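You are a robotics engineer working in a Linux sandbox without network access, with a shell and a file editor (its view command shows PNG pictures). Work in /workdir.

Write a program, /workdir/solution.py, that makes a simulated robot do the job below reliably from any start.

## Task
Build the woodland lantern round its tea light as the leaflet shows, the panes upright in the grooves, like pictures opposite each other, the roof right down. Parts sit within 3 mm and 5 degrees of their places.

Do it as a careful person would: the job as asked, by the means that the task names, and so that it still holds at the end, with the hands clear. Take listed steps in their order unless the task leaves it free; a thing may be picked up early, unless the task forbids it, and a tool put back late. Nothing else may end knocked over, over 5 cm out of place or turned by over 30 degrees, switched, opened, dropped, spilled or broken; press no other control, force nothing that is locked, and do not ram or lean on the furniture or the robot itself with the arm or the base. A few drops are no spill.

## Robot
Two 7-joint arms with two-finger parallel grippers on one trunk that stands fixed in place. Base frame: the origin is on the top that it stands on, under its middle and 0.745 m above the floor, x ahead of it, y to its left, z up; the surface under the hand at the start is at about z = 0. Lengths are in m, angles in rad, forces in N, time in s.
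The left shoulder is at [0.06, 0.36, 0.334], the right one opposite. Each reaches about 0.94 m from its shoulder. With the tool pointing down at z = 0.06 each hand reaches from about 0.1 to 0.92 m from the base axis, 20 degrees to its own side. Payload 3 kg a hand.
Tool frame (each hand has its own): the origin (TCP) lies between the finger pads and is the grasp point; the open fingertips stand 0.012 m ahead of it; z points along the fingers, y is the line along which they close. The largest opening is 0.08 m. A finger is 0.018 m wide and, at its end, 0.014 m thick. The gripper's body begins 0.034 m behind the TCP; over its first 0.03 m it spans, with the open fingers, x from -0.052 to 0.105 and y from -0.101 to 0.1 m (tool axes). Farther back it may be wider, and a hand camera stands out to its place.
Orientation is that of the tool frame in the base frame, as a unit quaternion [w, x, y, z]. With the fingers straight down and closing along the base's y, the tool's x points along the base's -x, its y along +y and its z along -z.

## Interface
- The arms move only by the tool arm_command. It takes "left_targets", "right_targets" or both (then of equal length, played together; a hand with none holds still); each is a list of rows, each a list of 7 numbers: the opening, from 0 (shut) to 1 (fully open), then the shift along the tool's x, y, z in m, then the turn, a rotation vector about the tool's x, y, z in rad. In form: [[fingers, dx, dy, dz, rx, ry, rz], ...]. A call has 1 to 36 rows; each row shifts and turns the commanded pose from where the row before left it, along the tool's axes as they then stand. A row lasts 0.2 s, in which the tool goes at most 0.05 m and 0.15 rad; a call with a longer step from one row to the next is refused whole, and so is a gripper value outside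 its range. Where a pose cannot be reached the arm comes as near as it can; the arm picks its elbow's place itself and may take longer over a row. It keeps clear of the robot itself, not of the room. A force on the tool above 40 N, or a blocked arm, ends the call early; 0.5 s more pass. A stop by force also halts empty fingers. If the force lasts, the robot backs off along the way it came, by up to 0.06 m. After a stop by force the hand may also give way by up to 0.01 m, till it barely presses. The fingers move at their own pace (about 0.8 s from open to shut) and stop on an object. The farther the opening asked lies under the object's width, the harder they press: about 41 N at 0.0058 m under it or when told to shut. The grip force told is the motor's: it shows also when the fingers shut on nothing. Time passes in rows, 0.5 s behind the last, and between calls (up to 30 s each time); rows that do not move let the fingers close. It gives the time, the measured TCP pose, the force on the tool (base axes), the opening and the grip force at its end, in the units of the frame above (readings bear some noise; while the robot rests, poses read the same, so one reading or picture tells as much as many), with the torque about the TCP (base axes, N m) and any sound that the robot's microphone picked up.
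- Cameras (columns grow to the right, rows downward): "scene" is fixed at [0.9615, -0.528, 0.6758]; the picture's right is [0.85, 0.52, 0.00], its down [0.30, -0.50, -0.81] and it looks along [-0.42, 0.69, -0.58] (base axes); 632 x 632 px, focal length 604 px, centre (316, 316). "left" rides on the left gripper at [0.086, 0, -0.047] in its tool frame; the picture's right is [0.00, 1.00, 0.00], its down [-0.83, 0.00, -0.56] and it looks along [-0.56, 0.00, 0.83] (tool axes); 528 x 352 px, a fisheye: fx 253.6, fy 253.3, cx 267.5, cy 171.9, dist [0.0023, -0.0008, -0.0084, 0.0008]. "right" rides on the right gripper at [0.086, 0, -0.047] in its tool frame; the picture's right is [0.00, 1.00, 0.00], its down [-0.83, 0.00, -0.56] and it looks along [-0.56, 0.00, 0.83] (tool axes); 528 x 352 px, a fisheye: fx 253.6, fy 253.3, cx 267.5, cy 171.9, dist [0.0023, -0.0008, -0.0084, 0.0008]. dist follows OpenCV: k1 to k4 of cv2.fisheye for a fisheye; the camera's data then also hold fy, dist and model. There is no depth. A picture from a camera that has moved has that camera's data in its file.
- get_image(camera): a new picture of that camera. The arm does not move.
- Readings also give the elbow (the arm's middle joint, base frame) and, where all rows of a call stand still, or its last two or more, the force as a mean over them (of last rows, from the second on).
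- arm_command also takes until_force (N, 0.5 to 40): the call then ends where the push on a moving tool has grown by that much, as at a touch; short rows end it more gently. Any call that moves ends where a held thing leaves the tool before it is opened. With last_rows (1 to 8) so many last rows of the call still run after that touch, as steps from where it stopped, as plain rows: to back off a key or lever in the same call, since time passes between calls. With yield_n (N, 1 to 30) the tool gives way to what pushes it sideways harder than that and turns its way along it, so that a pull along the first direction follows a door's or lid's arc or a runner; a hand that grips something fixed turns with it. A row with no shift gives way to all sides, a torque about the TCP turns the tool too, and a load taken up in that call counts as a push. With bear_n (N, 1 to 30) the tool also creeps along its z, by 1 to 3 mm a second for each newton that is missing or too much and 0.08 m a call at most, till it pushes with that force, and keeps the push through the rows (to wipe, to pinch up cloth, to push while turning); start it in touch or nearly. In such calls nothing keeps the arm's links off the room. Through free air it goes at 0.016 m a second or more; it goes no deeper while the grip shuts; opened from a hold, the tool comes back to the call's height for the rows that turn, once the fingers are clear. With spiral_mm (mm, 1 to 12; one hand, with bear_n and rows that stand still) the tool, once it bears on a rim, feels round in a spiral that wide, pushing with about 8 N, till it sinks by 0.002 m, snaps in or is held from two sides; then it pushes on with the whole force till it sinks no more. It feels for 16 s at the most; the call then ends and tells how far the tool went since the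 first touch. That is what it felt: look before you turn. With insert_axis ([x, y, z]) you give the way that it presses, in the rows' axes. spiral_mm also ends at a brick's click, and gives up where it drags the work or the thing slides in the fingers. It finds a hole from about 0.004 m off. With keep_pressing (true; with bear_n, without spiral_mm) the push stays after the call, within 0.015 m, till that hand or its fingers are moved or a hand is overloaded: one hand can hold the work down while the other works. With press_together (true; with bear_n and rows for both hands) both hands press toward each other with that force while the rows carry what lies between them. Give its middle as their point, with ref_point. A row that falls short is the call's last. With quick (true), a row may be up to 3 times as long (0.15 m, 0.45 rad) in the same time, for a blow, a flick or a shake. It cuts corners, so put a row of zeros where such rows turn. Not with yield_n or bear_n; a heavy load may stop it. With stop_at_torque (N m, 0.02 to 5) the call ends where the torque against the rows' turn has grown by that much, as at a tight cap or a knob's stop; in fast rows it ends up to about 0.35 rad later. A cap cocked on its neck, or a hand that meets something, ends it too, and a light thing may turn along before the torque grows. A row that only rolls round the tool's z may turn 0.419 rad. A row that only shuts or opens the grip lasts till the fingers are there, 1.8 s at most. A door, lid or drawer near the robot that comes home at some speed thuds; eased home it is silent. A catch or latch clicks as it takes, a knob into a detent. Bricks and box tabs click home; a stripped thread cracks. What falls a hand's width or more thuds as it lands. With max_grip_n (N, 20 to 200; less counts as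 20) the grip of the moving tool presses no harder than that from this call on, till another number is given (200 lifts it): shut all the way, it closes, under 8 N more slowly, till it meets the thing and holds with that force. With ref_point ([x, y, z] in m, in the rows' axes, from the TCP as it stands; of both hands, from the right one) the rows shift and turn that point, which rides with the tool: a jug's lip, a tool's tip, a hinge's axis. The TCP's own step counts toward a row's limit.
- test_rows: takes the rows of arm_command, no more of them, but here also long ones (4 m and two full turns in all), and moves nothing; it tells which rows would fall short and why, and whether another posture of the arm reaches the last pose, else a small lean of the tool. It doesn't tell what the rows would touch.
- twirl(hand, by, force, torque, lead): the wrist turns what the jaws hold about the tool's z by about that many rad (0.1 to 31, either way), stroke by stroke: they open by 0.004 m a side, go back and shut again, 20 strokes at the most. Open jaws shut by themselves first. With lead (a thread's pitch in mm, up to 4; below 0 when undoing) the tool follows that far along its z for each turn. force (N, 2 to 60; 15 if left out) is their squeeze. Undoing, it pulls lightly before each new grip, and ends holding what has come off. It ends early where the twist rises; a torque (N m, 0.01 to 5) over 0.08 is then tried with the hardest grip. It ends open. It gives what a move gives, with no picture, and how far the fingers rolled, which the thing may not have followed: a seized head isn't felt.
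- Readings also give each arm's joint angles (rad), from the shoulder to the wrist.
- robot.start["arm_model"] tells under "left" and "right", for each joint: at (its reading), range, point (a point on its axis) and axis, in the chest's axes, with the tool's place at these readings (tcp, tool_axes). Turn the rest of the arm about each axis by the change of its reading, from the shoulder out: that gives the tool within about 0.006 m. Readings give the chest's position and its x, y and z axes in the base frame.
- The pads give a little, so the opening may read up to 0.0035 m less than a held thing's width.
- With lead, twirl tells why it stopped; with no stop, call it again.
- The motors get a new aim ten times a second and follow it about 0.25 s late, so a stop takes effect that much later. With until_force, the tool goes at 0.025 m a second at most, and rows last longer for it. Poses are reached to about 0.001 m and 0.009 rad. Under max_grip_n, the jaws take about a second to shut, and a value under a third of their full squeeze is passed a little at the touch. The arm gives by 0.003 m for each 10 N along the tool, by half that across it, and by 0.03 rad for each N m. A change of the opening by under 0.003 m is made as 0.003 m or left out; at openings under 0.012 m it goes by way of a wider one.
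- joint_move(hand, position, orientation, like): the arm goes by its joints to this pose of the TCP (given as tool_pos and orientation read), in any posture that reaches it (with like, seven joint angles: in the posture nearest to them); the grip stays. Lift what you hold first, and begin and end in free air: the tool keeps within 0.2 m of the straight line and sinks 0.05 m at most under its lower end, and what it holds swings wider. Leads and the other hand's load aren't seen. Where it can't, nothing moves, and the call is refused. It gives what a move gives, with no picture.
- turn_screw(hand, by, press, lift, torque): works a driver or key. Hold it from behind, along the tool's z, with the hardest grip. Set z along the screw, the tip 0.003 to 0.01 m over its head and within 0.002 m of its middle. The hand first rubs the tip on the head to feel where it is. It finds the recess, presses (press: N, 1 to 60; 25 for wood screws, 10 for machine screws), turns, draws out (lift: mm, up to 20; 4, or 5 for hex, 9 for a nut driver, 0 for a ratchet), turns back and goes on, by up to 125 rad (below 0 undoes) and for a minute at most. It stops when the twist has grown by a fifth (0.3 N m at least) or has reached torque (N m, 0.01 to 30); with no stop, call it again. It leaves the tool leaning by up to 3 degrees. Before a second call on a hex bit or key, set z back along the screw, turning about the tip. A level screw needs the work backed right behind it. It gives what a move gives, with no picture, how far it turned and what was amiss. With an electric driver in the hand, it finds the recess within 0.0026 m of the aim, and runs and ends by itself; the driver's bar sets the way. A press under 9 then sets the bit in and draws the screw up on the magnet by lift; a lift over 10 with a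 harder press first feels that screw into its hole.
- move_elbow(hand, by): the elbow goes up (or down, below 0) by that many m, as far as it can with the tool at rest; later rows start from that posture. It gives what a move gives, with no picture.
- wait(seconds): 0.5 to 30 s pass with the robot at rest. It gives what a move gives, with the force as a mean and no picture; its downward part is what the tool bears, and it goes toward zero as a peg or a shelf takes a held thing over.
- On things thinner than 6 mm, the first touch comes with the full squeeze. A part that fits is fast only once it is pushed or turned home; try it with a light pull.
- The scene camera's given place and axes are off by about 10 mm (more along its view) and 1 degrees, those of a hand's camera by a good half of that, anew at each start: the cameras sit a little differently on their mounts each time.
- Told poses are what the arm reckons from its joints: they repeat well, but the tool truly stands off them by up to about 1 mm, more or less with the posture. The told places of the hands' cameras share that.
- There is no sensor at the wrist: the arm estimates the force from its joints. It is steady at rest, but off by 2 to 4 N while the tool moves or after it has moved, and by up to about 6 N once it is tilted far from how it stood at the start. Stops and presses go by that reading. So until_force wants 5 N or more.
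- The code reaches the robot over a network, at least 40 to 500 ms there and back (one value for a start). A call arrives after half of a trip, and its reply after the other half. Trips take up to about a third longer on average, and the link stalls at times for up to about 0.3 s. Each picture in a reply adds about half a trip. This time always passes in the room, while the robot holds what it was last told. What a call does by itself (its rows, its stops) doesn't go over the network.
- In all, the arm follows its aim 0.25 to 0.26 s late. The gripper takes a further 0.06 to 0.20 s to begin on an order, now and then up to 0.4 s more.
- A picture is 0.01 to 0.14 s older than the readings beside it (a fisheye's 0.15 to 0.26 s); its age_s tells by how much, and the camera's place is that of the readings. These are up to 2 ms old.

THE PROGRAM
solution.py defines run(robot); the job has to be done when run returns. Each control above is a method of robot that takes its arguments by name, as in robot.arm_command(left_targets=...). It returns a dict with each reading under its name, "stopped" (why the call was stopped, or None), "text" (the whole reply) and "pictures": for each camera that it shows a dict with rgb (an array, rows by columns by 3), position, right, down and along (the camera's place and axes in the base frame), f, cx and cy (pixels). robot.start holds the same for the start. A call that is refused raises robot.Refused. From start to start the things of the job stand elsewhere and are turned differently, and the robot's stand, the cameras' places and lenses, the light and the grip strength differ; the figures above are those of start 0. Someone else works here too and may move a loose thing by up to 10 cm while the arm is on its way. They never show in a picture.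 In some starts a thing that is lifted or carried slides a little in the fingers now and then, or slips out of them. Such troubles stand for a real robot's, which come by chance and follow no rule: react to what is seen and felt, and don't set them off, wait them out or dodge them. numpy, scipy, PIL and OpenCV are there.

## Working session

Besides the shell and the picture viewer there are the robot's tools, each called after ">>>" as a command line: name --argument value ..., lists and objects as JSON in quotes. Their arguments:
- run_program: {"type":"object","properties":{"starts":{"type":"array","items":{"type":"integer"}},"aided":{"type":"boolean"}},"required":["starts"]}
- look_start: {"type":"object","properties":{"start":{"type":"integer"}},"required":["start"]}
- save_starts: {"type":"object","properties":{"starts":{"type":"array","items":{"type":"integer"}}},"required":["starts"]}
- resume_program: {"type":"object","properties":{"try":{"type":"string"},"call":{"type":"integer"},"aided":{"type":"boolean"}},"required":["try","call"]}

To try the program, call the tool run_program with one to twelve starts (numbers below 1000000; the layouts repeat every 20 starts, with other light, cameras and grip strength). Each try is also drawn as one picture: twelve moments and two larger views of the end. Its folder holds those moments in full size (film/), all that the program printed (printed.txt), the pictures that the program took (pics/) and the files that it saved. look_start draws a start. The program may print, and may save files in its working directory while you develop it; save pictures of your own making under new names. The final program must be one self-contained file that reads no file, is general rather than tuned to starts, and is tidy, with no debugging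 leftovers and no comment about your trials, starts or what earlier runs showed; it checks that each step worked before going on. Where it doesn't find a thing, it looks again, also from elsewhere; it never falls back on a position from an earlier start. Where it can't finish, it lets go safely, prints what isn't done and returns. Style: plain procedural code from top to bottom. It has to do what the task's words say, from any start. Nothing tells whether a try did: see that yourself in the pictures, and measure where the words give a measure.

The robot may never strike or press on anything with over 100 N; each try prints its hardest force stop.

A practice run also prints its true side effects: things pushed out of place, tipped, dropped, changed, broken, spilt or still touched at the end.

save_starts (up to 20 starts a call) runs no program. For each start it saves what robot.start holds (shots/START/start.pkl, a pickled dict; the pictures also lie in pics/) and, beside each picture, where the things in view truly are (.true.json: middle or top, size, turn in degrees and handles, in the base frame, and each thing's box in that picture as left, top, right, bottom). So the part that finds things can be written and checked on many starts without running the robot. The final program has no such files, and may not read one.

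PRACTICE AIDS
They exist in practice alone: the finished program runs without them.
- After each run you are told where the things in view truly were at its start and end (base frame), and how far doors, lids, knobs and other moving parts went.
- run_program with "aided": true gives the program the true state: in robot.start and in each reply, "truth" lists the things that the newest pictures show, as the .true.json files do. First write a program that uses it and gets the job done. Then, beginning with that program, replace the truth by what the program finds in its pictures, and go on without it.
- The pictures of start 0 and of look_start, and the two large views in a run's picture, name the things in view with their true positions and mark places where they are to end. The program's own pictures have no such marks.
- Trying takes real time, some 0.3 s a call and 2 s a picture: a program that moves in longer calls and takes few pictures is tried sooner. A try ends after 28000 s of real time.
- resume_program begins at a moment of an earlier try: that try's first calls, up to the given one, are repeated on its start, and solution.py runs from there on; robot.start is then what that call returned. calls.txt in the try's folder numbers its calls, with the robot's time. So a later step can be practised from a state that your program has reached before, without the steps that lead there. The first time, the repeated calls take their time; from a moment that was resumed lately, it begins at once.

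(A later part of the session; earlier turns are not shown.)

```bash
cd /workdir && cat dev/p1.py
```

```text
"""Builds the woodland lantern: tea light, four posts, four panes, roof.

Every part has a small solid model.  Its edges are fitted to the pictures of the
hand cameras, which are first calibrated on the lantern's foot.  One hand sets a
part in while the other hand watches from the side.

Poses are 4 x 4 matrices in the base frame.  A part's origin is the middle of
its underside, with z up; a pane's x runs along its width.
"""
from contextlib import suppress
from functools import cache
from itertools import product
from types import SimpleNamespace as Record

import cv2
import numpy as np
from numpy.linalg import inv, norm
from scipy.ndimage import maximum_filter1d
from scipy.spatial import ConvexHull
from scipy.spatial.transform import Rotation

BOARD = 0.009           # height of the kit board
QUARTER = np.pi / 2
LIGHT, BROWN, TAN, RED, GREEN, WHITE, YELLOW = range(7)
RANDOM = np.random.default_rng(0)


# ---------------------------------------------------------------- poses

def shift(x=0.0, y=0.0, z=0.0):
    T = np.eye(4)
    T[:3, 3] = x, y, z
    return T


def turn(x=0.0, y=0.0, z=0.0):
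    T = np.eye(4)
    T[:3, :3] = Rotation.from_rotvec([x, y, z]).as_matrix()
    return T


def step(six):
    return shift(*six[:3]) @ turn(*six[3:])


def many_poses(rotations, places):
    poses = np.tile(np.eye(4), (len(places), 1, 1))
    poses[:, :3, :3], poses[:, :3, 3] = rotations.as_matrix(), places
    return poses


def offset(A, B):
    """The shift and rotation vector that lead from pose A to pose B, in A's axes."""
    D = inv(A) @ B
    return np.r_[D[:3, 3], Rotation.from_matrix(D[:3, :3]).as_rotvec()]


def apply(T, points):
    return np.asarray(points) @ T[:3, :3].T + T[:3, 3]


def unit(v):
    return v / (norm(v, axis=-1, keepdims=True) + 1e-12)


def heading(T):
    return np.arctan2(T[1, 0], T[0, 0])


def level(T):
    return shift(*T[:2, 3], BOARD) @ turn(z=heading(T))


def spread(x, y, z, about_x, about_y, about_z):
    """Six spreads given in mm and mrad."""
    return np.array([x, y, z, about_x, about_y, about_z]) / 1000


def altered(record, **changes):
    return Record(**{**vars(record), **changes})


def world(frame):
    """A frame's pose T is told in the frame that it is on, if any."""
    return frame.T if frame.on is None else world(frame.on) @ frame.T


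SIDES = [turn(z=k * QUARTER) for k in range(4)]
MOUNT = shift(0.086, 0, -0.047) @ turn(-0.467, -0.467, 1.520)    # a hand camera in its tool frame, as designed
ARM_SPREAD = spread(0.6, 0.6, 0.6, 2, 2, 2)                      # how far a tool stands off its told pose
STANDING = spread(2, 2, 0.4, 3, 3, 50)                           # how far a part is off the pose it was found in
FALLEN = spread(2.5, 2.5, 2.5, 40, 40, 40)
HELD = spread(2, 0.5, 3, 4, 40, 3)                               # the pads hold a part flat, but it may slide and swivel


# ---------------------------------------------------------------- models of the parts

def rings(levels, sides=4):
    """Corners of an upright solid, from its half width at several heights."""
    angles = (np.arange(sides) + 0.5) * 2 * np.pi / sides
    wide = 1 / np.cos(np.pi / sides)
    return [(r * wide * np.cos(a), r * wide * np.sin(a), z) for r, z in levels for a in angles]


def box(xs, ys, zs):
    return [(x, y, z) for x in xs for y in ys for z in zs]


def planes(corners):
    return np.unique(ConvexHull(corners).equations.round(7), axis=0)


def outline(corners, colour):
    """Edges of a convex solid: each shows where its first face is seen and its second is not."""
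    corners = np.array(corners)
    hull = ConvexHull(corners)
    edges = []
    for face, triangle, neighbours in zip(hull.equations, hull.simplices, hull.neighbors):
        for k, other in enumerate(hull.equations[neighbours]):
            a, b = corners[np.delete(triangle, k)]
            if np.cross(face[:3], other[:3]) @ (b - a) < 0:
                a, b = b, a
            if face[:3] @ other[:3] < 0.9999 and norm(b - a) > 0.0025:
                edges.append((a, b, face, other, colour))
    return edges


def marks(line, normal, colour, places=(np.eye(4),)):
    """Edges along a line on a face, with the colour on its left."""
    edges = []
    for T in places:
        points, n = apply(T, line), T[:3, :3] @ normal
        edges += [(a, b, np.r_[n, -n @ a], np.zeros(4), colour) for a, b in zip(points, points[1:])]
    return edges


def shape(pieces, edges, spacing, colour, core, yaws):
    """A model: convex pieces, samples on its edges, its main colour, a few points in it, and turns to search."""
    samples = []
    for a, b, *looks in edges:
        count = max(1, round(norm(b - a) / spacing))
        samples += [(a + (b - a) * (k + 0.5) / count, unit(b - a), *looks) for k in range(count)]
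    order = np.argsort(np.arange(len(samples)) * 0.618034 % 1)
    points, tangents, front, back, colours = (np.array(column)[order] for column in zip(*samples))
    corners = np.concatenate(pieces)
    return Record(pieces=pieces, solids=[planes(piece) for piece in pieces], corners=corners,
                  middle=corners.max(axis=0) * (0, 0, 0.5), points=points, tangents=tangents, front=front, back=back,
                  colours=colours, spacing=spacing, colour=colour, core=core, yaws=yaws)


def foot_shape():
    block = rings([(0.058, 0), (0.058, 0.0185), (0.0565, 0.020)])
    socket = rings([(0.0086, 0.0195)])[::-1]
    sockets = marks(socket + socket[:1], (0, 0, 1), LIGHT, [T @ shift(0.04, 0.04) for T in SIDES])
    return shape([block], outline(block, BROWN) + sockets, 0.004,
                 BROWN, rings([(0.028, 0.02)], 8), np.arange(18) * QUARTER / 18)


def tea_light_shape():
    body = rings([(0.0165, 0), (0.0185, 0.0025), (0.0185, 0.019)], 24)
    flame = rings([(0.0025, 0.019), (0.0045, 0.024), (0.0038, 0.029), (0.0008, 0.038)], 6)
    rim = rings([(0.0185, 0.019)], 24)
    edges = outline(body, WHITE) + marks(rim + rim[:1], (0, 0, 1), WHITE) + 3 * outline(flame, YELLOW)
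    return shape([body, flame], edges, 0.003, WHITE, rings([(0.012, 0.019)], 8), [0])


def post_shape():
    bar = rings([(0.008, 0), (0.008, 0.0975), (0.0075, 0.1)])
    grooves = (marks([(0.008, 0.0018, 0.097), (0.008, 0.0018, 0)], (1, 0, 0), LIGHT, SIDES)
               + marks([(0.008, -0.0018, 0), (0.008, -0.0018, 0.097)], (1, 0, 0), LIGHT, SIDES))
    notch = [(0.0075, -0.0027, 0.1), (0.0037, -0.0027, 0.1), (0.0037, 0.0027, 0.1), (0.0075, 0.0027, 0.1)]
    edges = outline(bar, TAN) + grooves + marks(notch, (0, 0, 1), LIGHT, SIDES)
    return shape([bar], edges, 0.003,
                 TAN, box((-0.005, 0.005), (-0.005, 0.005), (0.05, 0.085)), np.arange(6) * QUARTER / 6)


def pane_shape(colour, half_picture):
    plate = box((-0.036, 0.036), (-0.0015, 0.0015), (0.002, 0.082)) + box((-0.0347, 0.0347), (-0.0015, 0.0015), (0,))
    right = np.array([(x, 1.5, z) for x, z in half_picture]) / 1000
    picture = np.concatenate([right[::-1], right[1:] * (-1, 1, 1), right[-1:]])
    return shape([plate], outline(plate, colour) + marks(picture, (0, 1, 0), colour, SIDES[::2]), 0.003,
                 colour, [(0, 0, 0.080), (0, 0, 0.076)], np.arange(36) * np.pi / 36)


def roof_shape():
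    cap = rings([(0.058, 0), (0.058, 0.012), (0.008, 0.036)])
    knob = rings([(0.009, 0.042), (0.0105, 0.044), (0.0105, 0.052), (0.009, 0.054)], 12)
    return shape([cap, knob], outline(cap, BROWN) + outline(knob, LIGHT), 0.004,
                 BROWN, rings([(0.04, 0.02)], 8), np.arange(18) * QUARTER / 18)


FIR = [(0, 70), (12, 52), (7, 52), (17.5, 37), (10, 37), (22.5, 19.7), (4.4, 19.7), (4.4, 11.5)]    # half pictures, mm
TOADSTOOL = [(0, 67), (8.8, 65), (16, 59.2), (21, 51.2), (23, 40.2), (6.3, 40.2), (9, 13.5)]
SHAPES = {"foot": foot_shape(), "tea light": tea_light_shape(), "post": post_shape(), "roof": roof_shape(),
          "fir pane": pane_shape(GREEN, FIR), "toadstool pane": pane_shape(RED, TOADSTOOL)}


def gripper_pieces(opening):
    """The hand's body and fingers in the tool frame."""
    pieces = [box((-0.032, 0.032), (-0.101, 0.101), (-0.1, -0.034))]
    for side in (-1, 1):
        inner = side * opening / 2
        pieces.append(box((-0.009, 0.009), (inner, inner + side * 0.014), (-0.008, 0.012)))
        pieces.append(box((-0.011, 0.011), (inner + side * 0.004, inner + side * 0.028), (-0.034, -0.008)))
    return pieces


CAMERA_AND_WRIST = [box((-0.052, 0.105), (-0.03, 0.03), (-0.1, -0.034)), rings([(0.055, -0.15), (0.055, -0.1)], 8),
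                    rings([(0.14, -0.25), (0.14, -0.17), (0.09, -0.14)], 8)]


def middle(part):
    return apply(world(part), SHAPES[part.name].middle)


def upside_down(T, name):
    return T @ shift(*2 * SHAPES[name].middle) @ turn(x=np.pi)


def placed(T, name):
    return [apply(T, piece) for piece in SHAPES[name].pieces]


def bulk(pieces):
    """Convex pieces as solids and as points along their edges, for measuring gaps."""
    edges = [(a, b) for piece in pieces for a, b, *_ in outline(piece, LIGHT) if tuple(a) < tuple(b)]
    return Record(solids=[planes(piece) for piece in pieces],
                  points=np.concatenate([np.linspace(a, b, 2 + int(norm(b - a) / 0.012)) for a, b in edges]))


def distance(points, solids):
    """How far each point lies from the nearest solid; below 0 inside it."""
    return np.min([(points @ solid[:, :3].T + solid[:, 3]).max(axis=-1) for solid in solids], axis=0)


def gap(moving, T, standing):
    """The least distance between a bulk at the pose T and a standing one; below 0 if they overlap."""
    return min(distance(apply(T, moving.points), standing.solids).min(),
               distance(apply(inv(T), standing.points), moving.solids).min())


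# ---------------------------------------------------------------- pictures

def ramp(value, low, high):
    return np.clip((value - low) / (high - low), 0, 1)


def colour_maps(image):
    """How much each pixel looks like each colour of the kit."""
    r, g, b = np.log(image + 8).transpose(2, 0, 1)
    warm, sunny = r - g, g - b
    wood = ramp(warm, 0.0, 0.15) * ramp(warm, 0.95, 0.7)
    return np.array([ramp(r, 3.2, 5.6) * 2,
                     wood * ramp(warm - 0.7 * sunny, 0.04, 0.16),
                     wood * ramp(sunny - 0.5 * warm, 0.0, 0.1) * ramp(g, 5.3, 5.05),
                     ramp(warm, 0.55, 1.0),
                     ramp(warm, -0.2, -0.5) * ramp(sunny, 0.05, 0.3),
                     ramp(np.minimum(r, b), 5.2, 5.4),
                     ramp(sunny - warm, 0.12, 0.35) * ramp(warm, -0.05, 0.1)], np.float32)


def groove_map(image):
    """Where a thin dark line in pale wood is near: what tells a lying post from the table."""
    patch = np.ones((5, 5), np.uint8)
    line, (r, g, b) = (np.log(each + 8).transpose(2, 0, 1) for each in (image, cv2.morphologyEx(image, cv2.MORPH_CLOSE, patch)))
    pale = ramp(r - g, 0.1, 0.2) * ramp(r - g, 0.7, 0.55) * ramp(g - b - 0.5 * (r - g), 0, 0.1)
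    dark = ramp(g - line[1], 0.15, 0.35) * ramp(line[0] - line[1], 0, 0.1) * ramp(line[0] - line[1], 0.8, 0.6)
    return cv2.dilate(pale * dark, patch)


def make_view(picture, tool, mount, gain, hands):
    image = cv2.GaussianBlur(picture["rgb"].astype(np.float32) * np.float32(gain), (0, 0), 0.6)
    maps = colour_maps(image)
    rows, columns = image.shape[:2]
    return Record(T=tool, told=tool, on=None, mount=mount, image=image, maps=maps, hands=hands,
                  focal=np.array([picture["f"], picture["fy"]]), dist=picture["dist"],
                  centre=np.array([picture["cx"], picture["cy"]]), size=np.array([columns, rows]))


def camera(view):
    return view.T @ view.mount.T


def pixels(view, points):
    """Where points given in the camera's frame show in its fisheye picture."""
    radius = np.hypot(points[..., 0], points[..., 1]) + 1e-12
    angle = np.arctan2(radius, points[..., 2])
    bent = angle * np.polyval([*view.dist[::-1], 1], np.minimum(angle, 1.3) ** 2)
    return points[..., :2] * (bent / radius)[..., None] * view.focal + view.centre


def in_picture(view, uv):
    return ((uv > 3) & (uv < view.size - 4)).all(axis=-1) & (norm(uv - view.centre, axis=-1) < 260)


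def nearest_pixels(view, uv):
    """Rows and columns, for reading a map."""
    u, v = np.moveaxis(np.clip(np.rint(uv), 0, view.size - 1).astype(int), -1, 0)
    return v, u


def showing(model, eyes, count=None):
    """Which edge samples are on the outline or on a face well seen, from eyes in the model's frame."""
    front, back = model.front[:count], model.back[:count]
    least = np.outer(norm(eyes - model.middle, axis=1), np.where(back.any(axis=1), 0, 0.25))
    eyes = np.c_[eyes, np.ones(len(eyes))]
    return (eyes @ front.T > least) & (eyes @ back.T <= 0)


def hidden(points, eye, solid, margin):
    """Which points lie in or behind a convex solid, grown by margin."""
    start = solid[:, :3] @ eye + solid[:, 3] - margin
    slope = (points - eye) @ solid[:, :3].T
    slope[slope == 0] = 1e-12
    crossing = -start / slope
    enter = np.where(slope < 0, crossing, 0).max(axis=1)
    leave = np.where(slope > 0, crossing, 1).min(axis=1)
    return np.maximum(enter, 0) < np.minimum(leave, 1)


def visible_edges(view, part, parts):
    """The part's edge samples that the view should show: points, tangents and colours."""
    model, T, lens = SHAPES[part.name], world(part), camera(view)
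    keep = showing(model, apply(inv(T), [lens[:3, 3]]))[0]
    points, tangents = apply(T, model.points), model.tangents @ T[:3, :3].T
    uv, next_uv = (pixels(view, apply(inv(lens), p)) for p in (points, points + tangents * model.spacing))
    keep &= in_picture(view, uv) & (norm(next_uv - uv, axis=1) > np.linspace(0.3, 3, len(uv)))
    blockers = [(world(other), SHAPES[other.name].solids, 0.0015) for other in parts if other is not part]
    for place, solids, margin in blockers + [(T, model.solids, -0.0008)] + view.hands:
        back = inv(place)
        for solid in solids:
            keep[keep] = ~hidden(apply(back, points[keep]), apply(back, lens[:3, 3]), solid, margin)
    return points[keep], tangents[keep], model.colours[keep]


def nearest_edges(view, uv, normals, colours, reach):
    """Along each normal, how far off the best edge of that colour lies, and how clear it is."""
    steps = np.arange(-reach - 2, reach + 2.1, 0.5)
    line = uv[:, None] + normals[:, None] * steps[:, None]
    across = normals[:, None, ::-1] * (-1, 1)
    profile = sum(cv2.remap(view.image, np.float32(line + k * across), None, cv2.INTER_CUBIC,
                            borderMode=cv2.BORDER_REPLICATE) for k in (-1, 0, 1)) / 3
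    likeness = colour_maps(np.maximum(profile, 0))[colours, np.arange(len(uv))]
    contrast = np.clip(likeness[:, :-8] - likeness[:, 8:], 0, 1)
    shaded = colours == WHITE       # white takes any shade, so any step counts
    contrast[shaded] = ramp(norm(profile[:, :-8] - profile[:, 8:], axis=2), 10, 80)[shaded]
    slope = norm(profile[:, 2:] - profile[:, :-2], axis=2)
    before, here, after = slope[:, 2:-4], slope[:, 3:-3], slope[:, 4:-2]
    clear = np.where((here >= before) & (here > after), contrast * here / (here + 10), 0)
    best = np.arange(len(uv)), (clear * np.exp(-0.5 * (steps[4:-4] / reach) ** 2)).argmax(axis=1)
    bend = np.minimum(before - 2 * here + after, -1e-6)[best]
    return steps[4:-4][best[1]] + 0.25 * np.clip((before - after)[best] / bend, -1, 1), clear[best]


def edge_misses(view, part, parts, reach):
    """For the part's visible edge samples: place, miss in pixels, its gradient, and clearness."""
    points, tangents, colours = visible_edges(view, part, parts)
    if not len(points):
        return points, np.zeros(0), points, np.zeros(0)
    back = inv(camera(view))
    uv = pixels(view, apply(back, points))
    motion = np.stack([pixels(view, apply(back, points + d)) - uv for d in np.eye(3) * 1e-6], axis=2) / 1e-6
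    normals = unit(np.einsum("nij,nj->ni", motion, tangents))[:, ::-1] * (-1, 1)
    misses, clear = nearest_edges(view, uv, normals, colours, reach)
    return points, misses, np.einsum("ni,nij->nj", normals, motion), clear


def matches(views, part, parts):
    """For each visible edge sample of the part, whether it shows where it is expected."""
    _, misses, _, clear = map(np.concatenate, zip(*[edge_misses(v, part, parts, 2) for v in views]))
    return (abs(misses) < 1.2) & (clear > 0.1)


def support(views, part, parts):
    matched = matches(views, part, parts)
    return matched.sum() / max(len(matched), 15)


def fit(views, targets, parts, free, reaches=(4, 3, 2, 1.5)):
    """Moves frames till the targets' edges lie on those in the pictures.

    free lists (frame, expected pose, six spreads about it); parts may hide the targets.
    """
    stiffness = np.concatenate([1 / np.maximum(spread, 1e-6) ** 2 for _, _, spread in free])
    for reach in reaches:
        rows = []
        for view in views:
            for part in targets:
                points, misses, gradient, clear = edge_misses(view, part, parts, reach)
                slopes = np.zeros((len(points), len(free), 6))
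                for k, (frame, _, _) in enumerate(free):
                    sign = (frame is part or frame is part.on) - (frame is view or frame is view.mount)
                    if sign:
                        T = camera(view) if frame is view.mount else world(frame)
                        lever = np.cross(points - T[:3, 3], gradient)
                        slopes[:, k] = sign * np.c_[gradient @ T[:3, :3], lever @ T[:3, :3]]
                rows.append((slopes.reshape(-1, stiffness.size), misses, ramp(clear, 0.05, 0.4)))
        slopes, misses, trust = map(np.concatenate, zip(*rows))
        astray = np.concatenate([offset(expected, frame.T) for frame, expected, _ in free])
        change = np.zeros(stiffness.size)
        for scale in np.geomspace(reach, max(0.5, reach / 5), 6):
            weighted = slopes.T * trust / (1 + ((misses - slopes @ change) / scale) ** 2) ** 2
            change = np.linalg.solve(weighted @ slopes + np.diag(stiffness), weighted @ misses - stiffness * astray)
        for (frame, _, _), six in zip(free, change.reshape(-1, 6)):
            frame.T = frame.T @ step(six)


# ---------------------------------------------------------------- searching

def scores(views, model, poses, samples, span=0.002):
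    """For many poses at once, the mean contrast in the part's colours across its edges."""
    total, count = np.zeros(len(poses)), np.zeros(len(poses))
    for view in views:
        for first in range(0, len(poses), 3000):
            local = inv(camera(view)) @ poses[first:first + 3000]
            R, p = local[:, :3, :3], local[:, :3, 3]
            m, n = np.nonzero(showing(model, -np.einsum("mji,mj->mi", R, p), samples))
            points = np.einsum("kij,kj->ki", R[m], model.points[n]) + p[m]
            out = np.cross(unit(points), np.einsum("kij,kj->ki", R[m], model.tangents[n]))
            inner, outer = (pixels(view, points + unit(out) * side) for side in (-span, span))
            weight = in_picture(view, inner) * norm(out, axis=1) / norm(points, axis=1)
            contrast = np.subtract(*(view.maps[(model.colours[n], *nearest_pixels(view, uv))] for uv in (inner, outer)))
            total += np.bincount(first + m, np.clip(contrast, -0.3, 0.7) * weight, len(poses))
            count += np.bincount(first + m, weight, len(poses))
    return total / np.maximum(count, 0.4 * count.max() + 1)


def best_poses(views, model, poses):
    """The likeliest of many poses, best first: quick ratings thin them out for a full one."""
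    for keep, share in ((5000, 0.1), (1000, 0.3), (1000, 1)):
        if len(poses) > keep or share == 1:
            poses = poses[np.argsort(-scores(views, model, poses, int(share * len(model.points))))[:keep]]
    return poses


def nearest_views(views, point):
    """The four views that show a point best."""
    def remoteness(view):
        local = apply(inv(camera(view)), point)
        return norm(local) + (not in_picture(view, pixels(view, local)))
    return sorted(views, key=remoteness)[:4]


def candidate(views, name, T, parts, loose):
    """Fits a part that may be at the pose T, and rates it."""
    part = Record(name=name, T=T, on=None, loose=loose)
    close = nearest_views(views, middle(part))
    fit(close, [part], parts, [(part, T, 2 * loose)])
    part.share = support(close, part, parts)
    return part


def free_places(model, parts, near=(0.55, 0.0), radius=np.inf):
    """Places on the board, within a radius of a point, where a part could stand beside the known parts."""
    places = np.mgrid[0.28:0.82:0.003, -0.56:0.6:0.003, BOARD:1].reshape(3, -1).T
    places = places[norm(places[:, :2] - near[:2], axis=1) < radius]
    for other in parts:
        inside = apply(inv(world(other)), places)[:, :2]
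        room = SHAPES[other.name].corners[:, :2].max(axis=0) + model.corners[:, 1].max() * 0.8
        places = places[(abs(inside) > room).any(axis=1)]
    return places


def upright_poses(views, model, places):
    """The likeliest poses of a part that stands at one of these places, best first."""
    poses = np.tile([turn(z=yaw) for yaw in model.yaws], (len(places), 1, 1))
    poses[:, :3, 3] = np.repeat(places, len(model.yaws), axis=0)
    return best_poses(views, model, poses) if len(poses) else poses


def search_standing(views, name, parts, count=1, **region):
    """Looks over the board, where their colour shows, for upright parts of this name other than the known parts."""
    model = SHAPES[name]
    places = free_places(model, parts, **region)
    total, seen = np.zeros((2, len(places)))
    for view in views:
        uv = pixels(view, apply(inv(camera(view)), places[:, None] + model.core))
        total += (view.maps[model.colour][nearest_pixels(view, uv)] * in_picture(view, uv)).sum(axis=1)
        seen += in_picture(view, uv).sum(axis=1)
    poses = upright_poses(views, model, places[total > 0.35 * np.maximum(seen, len(model.core) * len(views) / 2)])
    found = []
    for _ in range(2 * count + 2):
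        if not len(poses):
            break
        part = candidate(views, name, poses[0], parts + found, STANDING)
        poses = poses[norm(poses[:, :3, 3] - poses[0, :3, 3], axis=1) > 0.012]
        if part.share > 0.35 and all(norm(part.T[:3, 3] - other.T[:3, 3]) > 0.015 for other in found):
            found.append(part)
    return sorted(found, key=lambda part: -part.share)[:count]


def masked_view(view, name, parts):
    """The view with only one map left: what looks like such a part and is none of the known ones."""
    colour, maps = SHAPES[name].colour, np.zeros_like(view.maps)
    maps[colour] = groove_map(view.image) if name == "post" else view.maps[colour]
    for part in parts:
        if SHAPES[part.name].colour == colour:
            uv = pixels(view, apply(inv(camera(view)) @ world(part), SHAPES[part.name].points))
            hull = cv2.convexHull(np.int32(uv))
            cv2.fillConvexPoly(maps[colour], hull, 0)
            cv2.polylines(maps[colour], [hull], True, 0, 4)
    return altered(view, maps=maps)


def guesses(views, model, taken, count=12000):
    """Poses of a part's middle at the free spots where its colour shows most: on a face, and any way round."""
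    spots = np.mgrid[0.24:0.86:0.006, -0.56:0.6:0.006, BOARD:0.15:0.008].reshape(3, -1).T
    spots = spots[distance(spots, taken) > 0]
    total, seen = np.zeros((2, len(spots)))
    for view in views:
        uv = pixels(view, apply(inv(camera(view)), spots))
        total += view.maps[model.colour][nearest_pixels(view, uv)] * in_picture(view, uv)
        seen += in_picture(view, uv)
    places = RANDOM.choice(spots[np.argsort(-total / (seen + 1.5))[:1200]], count) + RANDOM.normal(0, 0.004, (count, 3))
    faces = Rotation.create_group("O")[RANDOM.integers(24, size=count)]
    flat = many_poses(Rotation.from_euler("z", RANDOM.uniform(0, 2 * np.pi, (count, 1))) * faces, places)
    flat[::2, 2, 3] = BOARD - (flat[::2, 2, :3] @ (model.corners - model.middle).T).min(axis=1)
    return np.r_[flat, many_poses(Rotation.from_quat(RANDOM.normal(size=(count, 4))), places)]


def search_fallen(views, name, parts, pieces):
    """Looks for a part that may lie any way round: many guesses are each improved step by step."""
    model, masked = SHAPES[name], [masked_view(view, name, parts) for view in views]
    centred, kernel = shift(*-model.middle), 0.6 * (model.points[:20] - model.middle)
    taken = [planes(piece) + (0, 0, 0, 0.002) for piece in pieces] + [np.array([[0, 0, 1, 0]])]

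    def rate(poses, span):
        inner = kernel @ poses[:, :3, :3].transpose(0, 2, 1) + poses[:, None, :3, 3]
        return scores(masked, model, poses @ centred, 100, span) - (distance(inner, taken).min(axis=1) < 0)

    def likeliest(poses):
        found = [candidate(views, name, T, parts, FALLEN) for T in poses]
        return max(found, key=lambda part: (matches(views, part, parts) - 0.3).sum())

    poses, coarse = guesses(masked, model, taken), np.clip(model.corners[:, 0].max() / 6, 0.004, 0.006)
    for count, size, span in ((400, 1, coarse), (150, 0.5, 0.8 * coarse), (60, 0.25, 0.5 * coarse)):
        poses = poses[np.argsort(-rate(poses, span))]
        cells = np.round(np.c_[poses[:, :3, 3] / 0.008, abs(poses[:, :3, 2]) / 0.5])
        poses = poses[np.sort(np.unique(cells, axis=0, return_index=True)[1])[:count]]
        for _ in range(5):
            noise = RANDOM.normal(0, size, (10 * len(poses), 6)) * (RANDOM.random((10 * len(poses), 6)) < 0.5)
            noise[:len(poses)] = 0
            tries = np.tile(poses, (10, 1, 1)) @ many_poses(Rotation.from_rotvec(0.2 * noise[:, 3:]), 0.01 * noise[:, :3])
            poses = tries[rate(tries, span).reshape(10, -1).argmax(axis=0) * len(poses) + np.arange(len(poses))]
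    best = likeliest(poses @ centred).T
    return likeliest([T @ shift(z=z) for T in (best, upside_down(best, name)) for z in np.linspace(-0.04, 0.04, 21)])
```

```bash
cd /workdir && sed -n 1,450p dev/p2.py
```

```text
# ---------------------------------------------------------------- hands

class Trouble(Exception):
    """A step did not work out."""


def tool_pose(position, yaw=0.0, pitch=0.0):
    """Fingers down, the camera looking along yaw; a pitch below 0 raises its look."""
    return shift(*position) @ turn(z=yaw) @ turn(y=np.pi + pitch)


def raised(T, height):
    return shift(z=height) @ T


def backed(tool, length):
    return tool @ shift(z=-length)


def bearing(hand, tool):
    """A tool's pose as its place, its lean about x and y, and its yaw within the turn that the wrist allows."""
    lean = unit(np.cross((0, 0, -1), tool[:3, 2])) * np.arccos(np.clip(-tool[2, 2], -1, 1))
    yaw = heading(turn(*-lean) @ tool @ turn(y=np.pi))
    return np.r_[tool[:3, 3], lean[:2], (yaw + hand.side + np.pi) % (2 * np.pi) - np.pi - hand.side]


def awkwardness(hand, tool):
    """How far the hand is turned and leant from the way that suits it best."""
    *_, about_x, about_y, yaw = bearing(hand, tool)
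    return abs(yaw + hand.side * 0.6) + 5 * (about_x ** 2 + about_y ** 2)


def partner(cell, hand):
    return cell.right if hand is cell.left else cell.left


def read(cell, reply):
    for hand in (cell.left, cell.right):
        w, x, y, z = reply[hand.name + "_orientation"]
        hand.T = shift(*reply[hand.name + "_tool_pos"]) @ turn(*Rotation.from_quat([x, y, z, w]).as_rotvec())
        hand.width = reply[hand.name + "_opening"]
        hand.force = np.array(reply[hand.name + "_ft_force"])


def between(A, B, share):
    T = A @ turn(*offset(A, B)[3:] * share)
    T[:3, 3] += (B[:3, 3] - A[:3, 3]) * share
    return T


def move(cell, hand, goals, opening=None, pace=0.04, **options):
    """Takes the tool through the goals in straight lines; tells why it stopped early, if it did.

    Rows build on the commanded pose, so hand.aim keeps track of that.
    """
    if opening is not None:
        hand.opening = opening
    path = [hand.aim]
    for goal in goals:
        start, way = path[-1], offset(path[-1], goal)
        count = int(max(1, np.ceil(norm(way[:3]) / pace), np.ceil(norm(way[3:]) / 0.12)))
        path += [between(start, goal, (k + 1) / count) for k in range(count)]
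    for first in range(0, len(path) - 1, 36):
        legs = list(zip(path[first:first + 36], path[first + 1:]))
        rows = [[hand.opening / 0.08, *offset(A, B).tolist()] for A, B in legs]
        reply = cell.robot.arm_command(**{hand.name + "_targets": rows}, **options)
        read(cell, reply)
        hand.aim = legs[-1][1]
        if reply["stopped"]:
            passed = [between(A, B, share) for A, B in legs for share in np.linspace(0, 1, 41)]
            hand.aim = min(passed, key=lambda T: norm(offset(T, hand.T) * (1, 1, 1, 0.1, 0.1, 0.1)))
            return reply["stopped"]
    return None


def move_freely(cell, hand, goals, opening=None, pace=0.04):
    """A move that ends in free air, where the tool stands as commanded: a clear difference is an error in hand.aim."""
    stopped = move(cell, hand, goals, opening, pace)
    error = hand.T[:3, 3] - hand.aim[:3, 3]
    if stopped or norm(offset(hand.aim, hand.T) * (1, 1, 1, .1, .1, .1)) > 0.004: note("  off aim", hand.name, offset(hand.aim, hand.T) * 1e3, hand.force)
    if stopped or norm(offset(hand.aim, hand.T)[3:]) > 0.025:
        hand.aim = hand.T
    elif norm(error) > 0.0012:
        hand.aim = shift(*error) @ hand.aim
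    if stopped or norm(error) > 0.02:
        raise Trouble(stopped or "the arm fell short")


def lower(cell, hand, depth, force):
    """Lowers the tool by depth at most, ending where it bears on something with that force."""
    stopped = move(cell, hand, [raised(hand.aim, -depth)], pace=0.004, until_force=max(5, force - max(0, hand.force[2])))
    note("  lower", round(depth * 1e3, 1), bool(stopped), hand.force, hand.T[:3, 3] * 1e3)
    return stopped


def load(cell, hand):
    return next((part for part in cell.parts if part.on is hand), None)


@cache
def hand_bulk(opening):
    return bulk(gripper_pieces(opening) + CAMERA_AND_WRIST)


def loaded_bulk(opening, part):
    return bulk(gripper_pieces(opening) + CAMERA_AND_WRIST + (placed(part.T, part.name) if part else []))


def obstacles(cell, apart_from=None):
    """The pieces of all that is on the board."""
    parts = [part for part in cell.parts if part is not apart_from]
    return cell.holders + [piece for part in parts for piece in placed(world(part), part.name)]


def surroundings(cell, apart_from, floor=BOARD):
    around = bulk([cell.middle + LEAFLET] + obstacles(cell, apart_from))
    around.solids.append(np.array([[0, 0, 1, -floor]]))
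    return around


def travel(cell, hand, goal, opening=None):
    """Goes to the goal over whatever stands in the way, with room for a carried part to slide."""
    part = load(cell, hand)
    body, around = loaded_bulk(max(hand.width, opening or 0), part), surroundings(cell, part)
    start, end = bearing(hand, hand.aim), bearing(hand, goal)
    count = 2 + int(max(norm(end[:3] - start[:3]) / 0.03, norm(end[3:] - start[3:]) / 0.11))
    path = [shift(x, y) @ turn(a, b) @ tool_pose((0, 0, 0), yaw) for x, y, _, a, b, yaw in np.linspace(start, end, count)]
    profiles = []
    for order in (1, -1):
        height, heights = 0, []
        for T, least in zip(path[::order], np.linspace(start[2], end[2], count)[::order]):
            height = max(height, least)
            while height < 0.35 and gap(body, raised(T, height), around) < 0.025:
                height += 0.005
            heights.append(height)
        profiles.append(heights[::order])
    heights = maximum_filter1d(np.min(profiles, axis=0), 3)
    move_freely(cell, hand, [raised(T, height) for T, height in zip(path, heights)] + [goal], opening)


def stand_by(cell, hand, goal):
    if norm(offset(hand.aim, goal)) > 0.02:
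        travel(cell, hand, goal, 0.08)


# ---------------------------------------------------------------- looking round

KIT = {"roof": 1, "tea light": 1, "fir pane": 2, "toadstool pane": 2, "post": 4}
LEAFLET = box((-0.36, -0.135), (-0.35, 0.3), (-0.03,)) + box((-0.28,), (-0.35, 0.3), (0.26,))    # its room, from the foot


def white_balance(rgb, otherwise):
    """Gains that give the blue-grey kit board its usual colour."""
    r, g, b = cv2.blur(rgb[:220], (5, 5)).astype(float).transpose(2, 0, 1)
    board = (b > 1.03 * r) & (g > r) & (g > 70)
    if board.sum() < 8000:
        return otherwise
    return np.array([135, 149, 158]) / np.median(rgb[:220][board], axis=0)


def look(cell, hand):
    picture = cell.robot.get_image(camera=hand.name)["pictures"][hand.name]
    hand.gain = white_balance(picture["rgb"], hand.gain)
    grippers = [(h.T, [planes(piece) for piece in gripper_pieces(h.width)], 0.002) for h in (cell.left, cell.right)]
    return make_view(picture, hand.T, hand.mount, hand.gain, grippers)


def resting_pose(cell, hand):
    return tool_pose((0.48, cell.middle[1] + hand.side * 0.28, 0.31), 0, 0.2)


def watching_pose(cell, hand):
    return tool_pose(cell.foot.T[:3, 3] + (0.13, hand.side * 0.17, 0.17), -hand.side * 2.22, -0.55)


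def rest(cell, hand):
    """Takes the open hand to its resting place, and the arm, whose elbow wanders, back to its first posture."""
    goal = resting_pose(cell, hand)
    stand_by(cell, hand, goal)
    x, y, z, w = Rotation.from_matrix(goal[:3, :3]).as_quat().tolist()
    with suppress(cell.robot.Refused):
        read(cell, cell.robot.joint_move(hand=hand.name, position=goal[:3, 3].tolist(), orientation=[w, x, y, z], like=hand.posture))
        note("  rest", hand.name, offset(goal, hand.T) * 1e3, np.array(_REC.log[-1][2][hand.name + "_joint angles"]), _REC.log[-1][2]["stopped"])
        hand.aim = goal
    move_freely(cell, hand, [goal], 0.08)


def survey_poses(cell, hand, nudge=(0, 0, 0)):
    """Where a hand sees its half of the board from: aslant, from above, from behind and from its resting place."""
    spot = cell.middle + np.add(nudge, (0, 0.2, 0.2)) * (1, hand.side, 1)
    return [watching_pose(cell, hand), tool_pose(spot, -hand.side * QUARTER, 0.5),
            tool_pose(spot + (-0.03, 0, 0.02), 0, 0.2), resting_pose(cell, hand)]


def tour(cell, hand, goals):
    views = []
    for goal in goals:
        travel(cell, hand, goal)
        views.append(look(cell, hand))
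    return views


def sight_foot(view, **region):
    """Finds the foot in one picture of a camera whose place, most of all along its view, is not yet known."""
    found = []
    for depth in (0, 0.012, -0.012, 0.024, -0.024):
        view.T = view.told @ MOUNT @ shift(z=depth) @ inv(MOUNT)
        for foot in search_standing([view], "foot", [], **region):
            foot.seen_from = view.T
            found.append(foot)
        if any(foot.share > 0.78 for foot in found):
            break
    return max(found, key=lambda foot: foot.share, default=None)


def nearest_side(T, wanted):
    """Of the four poses in which a square part looks the same, the one turned most like the wanted one."""
    return min((T @ side for side in SIDES), key=lambda T: norm(offset(T, wanted)[3:]))


def find_foot(cell):
    """Finds the foot roughly, with cameras that are not yet calibrated; the leaflet stands behind it."""
    cell.left.mount.T = cell.right.mount.T = MOUNT
    for nudge in ((0, 0, 0), (-0.05, 0, 0.04), (0.08, 0, 0)):
        for hand in (cell.left, cell.right):
            move_freely(cell, hand, [shift(*nudge) @ resting_pose(cell, hand)])
        feet = [sight_foot(look(cell, hand)) for hand in (cell.left, cell.right)]
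        feet = [foot for foot in feet if foot and foot.share > 0.72]
        if feet:
            cell.foot = max(feet, key=lambda foot: foot.share)
            cell.foot.T = level(nearest_side(cell.foot.T, np.eye(4)))
            cell.parts, cell.middle = [cell.foot], cell.foot.T[:3, 3]
            return
    raise Trouble("the foot was not found")


def calibrate(cell, hand):
    """Finds where the camera really sits on the hand, from views of the foot all round."""
    foot = cell.foot
    centre = foot.T[:3, 3]
    around = [tool_pose(centre + (0, 0, 0.16), hand.side * 0.7), tool_pose(centre + (0.02, 0, 0.15)),
              tool_pose(centre + (0, 0, 0.16), -hand.side * QUARTER)]
    views = tour(cell, hand, around + survey_poses(cell, hand))
    good = []
    for view in views:
        seen = sight_foot(view, near=centre, radius=0.045)
        view.T = view.told
        if seen and seen.share > 0.6:
            view.T = foot.T @ inv(nearest_side(seen.T, foot.T)) @ seen.seen_from
            fit([view], [foot], [], [(view, view.T, spread(15, 15, 15, 15, 15, 15))])
            good.append(view)
    free = [(foot, level(foot.T), spread(20, 20, 0.4, 1, 1, 50)), (hand.mount, MOUNT, spread(8, 8, 15, 10, 10, 10))]
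    if len(good) >= 5:
        fit(good, [foot], [], free + [(view, view.told, ARM_SPREAD) for view in good], (3, 3, 2, 1.5))
    note("cal", hand.name, len(good), offset(MOUNT, hand.mount.T) * 1e3, foot.T[:3, 3] * 1e3, np.array([support([view], foot, []) for view in views]), np.array([norm(offset(view.told, view.T)[:3]) * 1e3 for view in good]))
    if len(good) < 5 or any(norm(offset(view.told, view.T)[:3]) > 0.003 for view in good):
        raise Trouble("the views of the foot do not agree")
    return views[3:]


def missing(cell, name):
    return KIT[name] - sum(part.name == name for part in cell.parts)


def forget(cell, part):
    cell.parts = [other for other in cell.parts if other is not part]


def take_stock(cell, views, sure):
    """Looks for the parts that are not known: upright ones first, if they show as well as sure, then fallen ones."""
    for name in KIT:
        if missing(cell, name):
            upright = search_standing(views, name, cell.parts, missing(cell, name))
            cell.parts += [part for part in upright if part.share > sure]
    for name in KIT:
        for _ in range(missing(cell, name)):
            part = search_fallen(views, name, cell.parts, [cell.middle + LEAFLET] + obstacles(cell))
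            note("  fallen", name, round(part.share, 2), middle(part) * 1e3, "tilt", round(np.degrees(np.arccos(part.T[2, 2]))), draw=(nearest_views(views, part.T[:3, 3]), [part], cell.parts))
            if part.share > 0.45:
                cell.parts.append(part)
    note("stock", *[f"{p.name[:4]} {p.share:.2f} {(world(p)[:2, 3] * 1e3).round()}" for p in cell.parts if p.on is None])


def holders(parts):
    """The rack and the stands, as blocks round the feet of the posts and panes that stand in them."""
    sizes = {"post": (0.016, 0.022), "fir pane": (0.01, 0.028), "toadstool pane": (0.01, 0.028)}
    return [part.T[:3, 3] + box((-x, x), (-y, y), (0, 0.014))
            for part in parts if part.name in sizes for x, y in [sizes[part.name]]]


def first_survey(cell):
    find_foot(cell)
    stand_by(cell, cell.right, resting_pose(cell, cell.right))
    take_stock(cell, calibrate(cell, cell.left) + calibrate(cell, cell.right), 0)
    cell.holders = holders(cell.parts)
    cell.calibrated = True


def still_there(cell, views, part):
    """Whether a part shows about where it was, or is too hidden to tell; a loose one's pose is brought up to date."""
    others = [other for other in cell.parts if other is not part]
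    seen = candidate(views, part.name, world(part), others, FALLEN if part.on else part.loose)
    matched = matches(nearest_views(views, middle(seen)), seen, others)
    note("  kept?", part.name, len(matched), round(matched.mean(), 2))
    if part.on is None:
        part.T = seen.T
    return len(matched) < 60 or matched.mean() > 0.45


def refind_foot(cell, views):
    """Searches round its old place for a foot that has been moved, with all that is built on it."""
    foot, old = cell.foot, cell.foot.T
    roofs = [part for part in cell.parts if part.name == "roof" and part.on is None]
    places = free_places(SHAPES["foot"], roofs, old[:2, 3], 0.12)
    foot.T = nearest_side(upright_poses(views, SHAPES["foot"], places)[0], old)
    note("  refound", offset(old, foot.T) * 1e3)
    if not still_there(cell, views, foot):
        foot.T = old
        raise Trouble("the foot was not found")


def survey(cell, nudge):
    """Looks over the board again, forgets what is no longer in its place, and searches for it."""
    foot, views = cell.foot, []
    for hand in (cell.left, cell.right):
        views += tour(cell, hand, survey_poses(cell, hand, nudge))
        rest(cell, hand)
    if not still_there(cell, views, foot):
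        refind_foot(cell, views)
    gone = [part for part in cell.parts if part is not foot and not still_there(cell, views, part)]
    for part in gone:
        forget(cell, part)
    take_stock(cell, views, 0.75)
    for part in gone:       # a part that was built in stays so, unless it has turned up elsewhere
        twin = next((other for other in cell.parts if norm(middle(other) - middle(part)) < 0.008), None)
        if part.on is foot and (twin or missing(cell, part.name)):
            forget(cell, twin)
            cell.parts.append(part)


# ---------------------------------------------------------------- taking hold

FINGERTIP = 0.012


def grip(point, angle, width, opening, squeeze=200, feel=0.0, about=0.0, roll=0.0):
    """A way to hold a part: the tool's pose in the part's frame, and what the jaws read there.

    The jaws open as wide as opening on the way in and out, and go up to feel deeper if nothing is in their way.
    """
    return Record(T=turn(z=about) @ shift(*point) @ turn(y=angle) @ turn(z=roll),
                  width=width, opening=opening, squeeze=squeeze, feel=feel)


# A part is set in with its first grip, from above; the others are for picking it up when it has fallen.
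PANE_GRIPS = ([grip((0, 0, 0.066), np.pi, 0.003, 0.018)]
              + [grip((x, 0, z), angle, 0.003, 0.018) for x in (0, -0.024, 0.024)
                 for z, angle in ((0.014, 0), (-0.005, 0), (0.087, np.pi))]
              + [grip((x, 0, z), QUARTER, 0.003, 0.018, roll=roll)
                 for x in (-0.022, -0.041) for z in (0.012, 0.03, 0.05, 0.07) for roll in (0, np.pi)]
              + [grip((-0.011, 0, z), QUARTER + lean, 0.072, 0.08, 20, 0.005, QUARTER, roll)
                 for z in np.arange(0.012, 0.075, 0.01) for lean in (-0.5, -0.25, 0, 0.25, 0.5) for roll in (0, np.pi)])
POST_GRIPS = ([grip((0, 0, 0.084), np.pi, 0.016, 0.028)]
              + [grip((-0.008, 0, z), QUARTER + lean, 0.016, 0.028, feel=0.005)
                 for z in (0.015, 0.03, 0.045) for lean in (-0.6, -0.3, 0, 0.3)])
ROOF_GRIPS = ([grip((0, 0, 0.047), np.pi, 0.021, 0.044)]
              + [grip((x, 0.0535, -0.008), lean, 0.009, 0.024, feel=0.004, roll=roll)
                 for x in (-0.025, 0, 0.025) for lean in (-0.6, -0.3, 0, 0.3, 0.6) for roll in (0, np.pi)])
TEA_LIGHT_GRIPS = [grip((0, 0, 0.021), np.pi, 0.0365, 0.05, 20),
                   grip((-0.007, 0, 0.005), QUARTER - 0.48, 0.0365, 0.054, 20)]
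GRIPS = {"tea light": TEA_LIGHT_GRIPS, "post": POST_GRIPS, "roof": ROOF_GRIPS,
         "fir pane": PANE_GRIPS, "toadstool pane": PANE_GRIPS}
TURNS = {"tea light": 24, "post": 4, "roof": 4, "fir pane": 2, "toadstool pane": 2}


def ways_round(part, T):
    """The poses in which the part looks as it does at T, the same way up."""
    return [T @ turn(z=2 * np.pi * k / TURNS[part.name]) for k in range(TURNS[part.name])]


def from_above(tool):
    """Whether the tool points down well enough, with its camera clear of the board."""
    return tool[2, 2] < -0.6 and apply(tool, CAMERA_AND_WRIST[0])[:, 2].min() > BOARD + 0.008


def room_for_two(part, way):
    """The gap that a hand with this grip leaves to another hand that takes the part by its top."""
    top = GRIPS[part.name][0]
    giving, taking = hand_bulk(way.opening), hand_bulk(top.opening)
    return max(gap(taking, T @ top.T, giving) for T in ways_round(part, inv(way.T)))


def choose_grip(cell, hand, part):
    """The grip that leaves the hand most room and suits it best, or None if there is no room at all."""
    lowest = apply(part.T, SHAPES[part.name].corners)[:, 2].min()
    around = surroundings(cell, part, min(lowest, BOARD) - 0.005)
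    poses = ways_round(part, part.T)
    if part.name == "post":
        poses += ways_round(part, upside_down(part.T, part.name))
    options = []
    for way in GRIPS[part.name]:
        first = way is GRIPS[part.name][0]
        for T in (T for T in poses if from_above(T @ way.T)):
            tool, opened, shut = T @ way.T, hand_bulk(way.opening), hand_bulk(way.width)
            room = min(gap(shut, tool, around), *(gap(opened, backed(tool, length), around) for length in (0, 0.025, 0.05)))
            if room > -0.002:
                detour = 0 if first else 3 if room_for_two(part, way) > 0.003 else 7
                failures = sum(norm(tool[:3, 3] - place) < 0.01 for place in cell.tried)
                merit = min(room, 0.008) / 0.002 - awkwardness(hand, tool) / (1 if first else 2) - detour - 4 * failures
                options.append((merit, T, way))
    if not options:
        return None
    _, part.T, way = max(options, key=lambda option: option[0])
    note("  choose", [w is way for w in GRIPS[part.name]].index(True), round(gap(hand_bulk(way.opening), part.T @ way.T, around) * 1e3, 1), bearing(hand, part.T @ way.T)[3:])
    return way


def check_hold(hand, part):
    if hand.width < part.grip.width - 0.0025:
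        raise Trouble("it slipped from the fingers")


def take(cell, hand, part, way):
    """From a little way off: looks closely, goes in and shuts the jaws on the part."""
    view = look(cell, hand)
    fit([view], [part], cell.parts, [(part, part.T, part.loose)], (6, 4, 3, 2, 1.5))
    note("  look", round(support([view], part, cell.parts), 2), world(part)[:3, 3] * 1e3, draw=([view], [part], cell.parts))
    if support([view], part, cell.parts) < 0.4:
        raise Trouble("it is not where it was seen")
    grasp = world(part) @ way.T
    move(cell, hand, [backed(grasp, 0.035)])
    if move(cell, hand, [backed(grasp, way.feel / 2)], until_force=10):
        raise Trouble("the fingers met something on their way")
    if way.feel:
        met = move(cell, hand, [backed(grasp, -way.feel)], pace=0.001, until_force=5)
        note("  feel", bool(met), offset(grasp, hand.T) * 1e3, hand.force)
    move(cell, hand, [hand.aim], 0, max_grip_n=way.squeeze)
    note("  grip", hand.width, offset(grasp, hand.T) * 1e3, hand.force)
    if abs(hand.width - way.width) > 0.002:
        raise Trouble("the grip missed it")
    x, _, z = offset(hand.T, grasp)[:3]
    part.T, part.on, part.grip = shift(x, 0, z) @ inv(way.T), hand, way


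def pick(cell, hand, part, way):
    cell.tried.append((part.T @ way.T)[:3, 3])
    travel(cell, hand, backed(part.T @ way.T, 0.05), way.opening)
    take(cell, hand, part, way)
```

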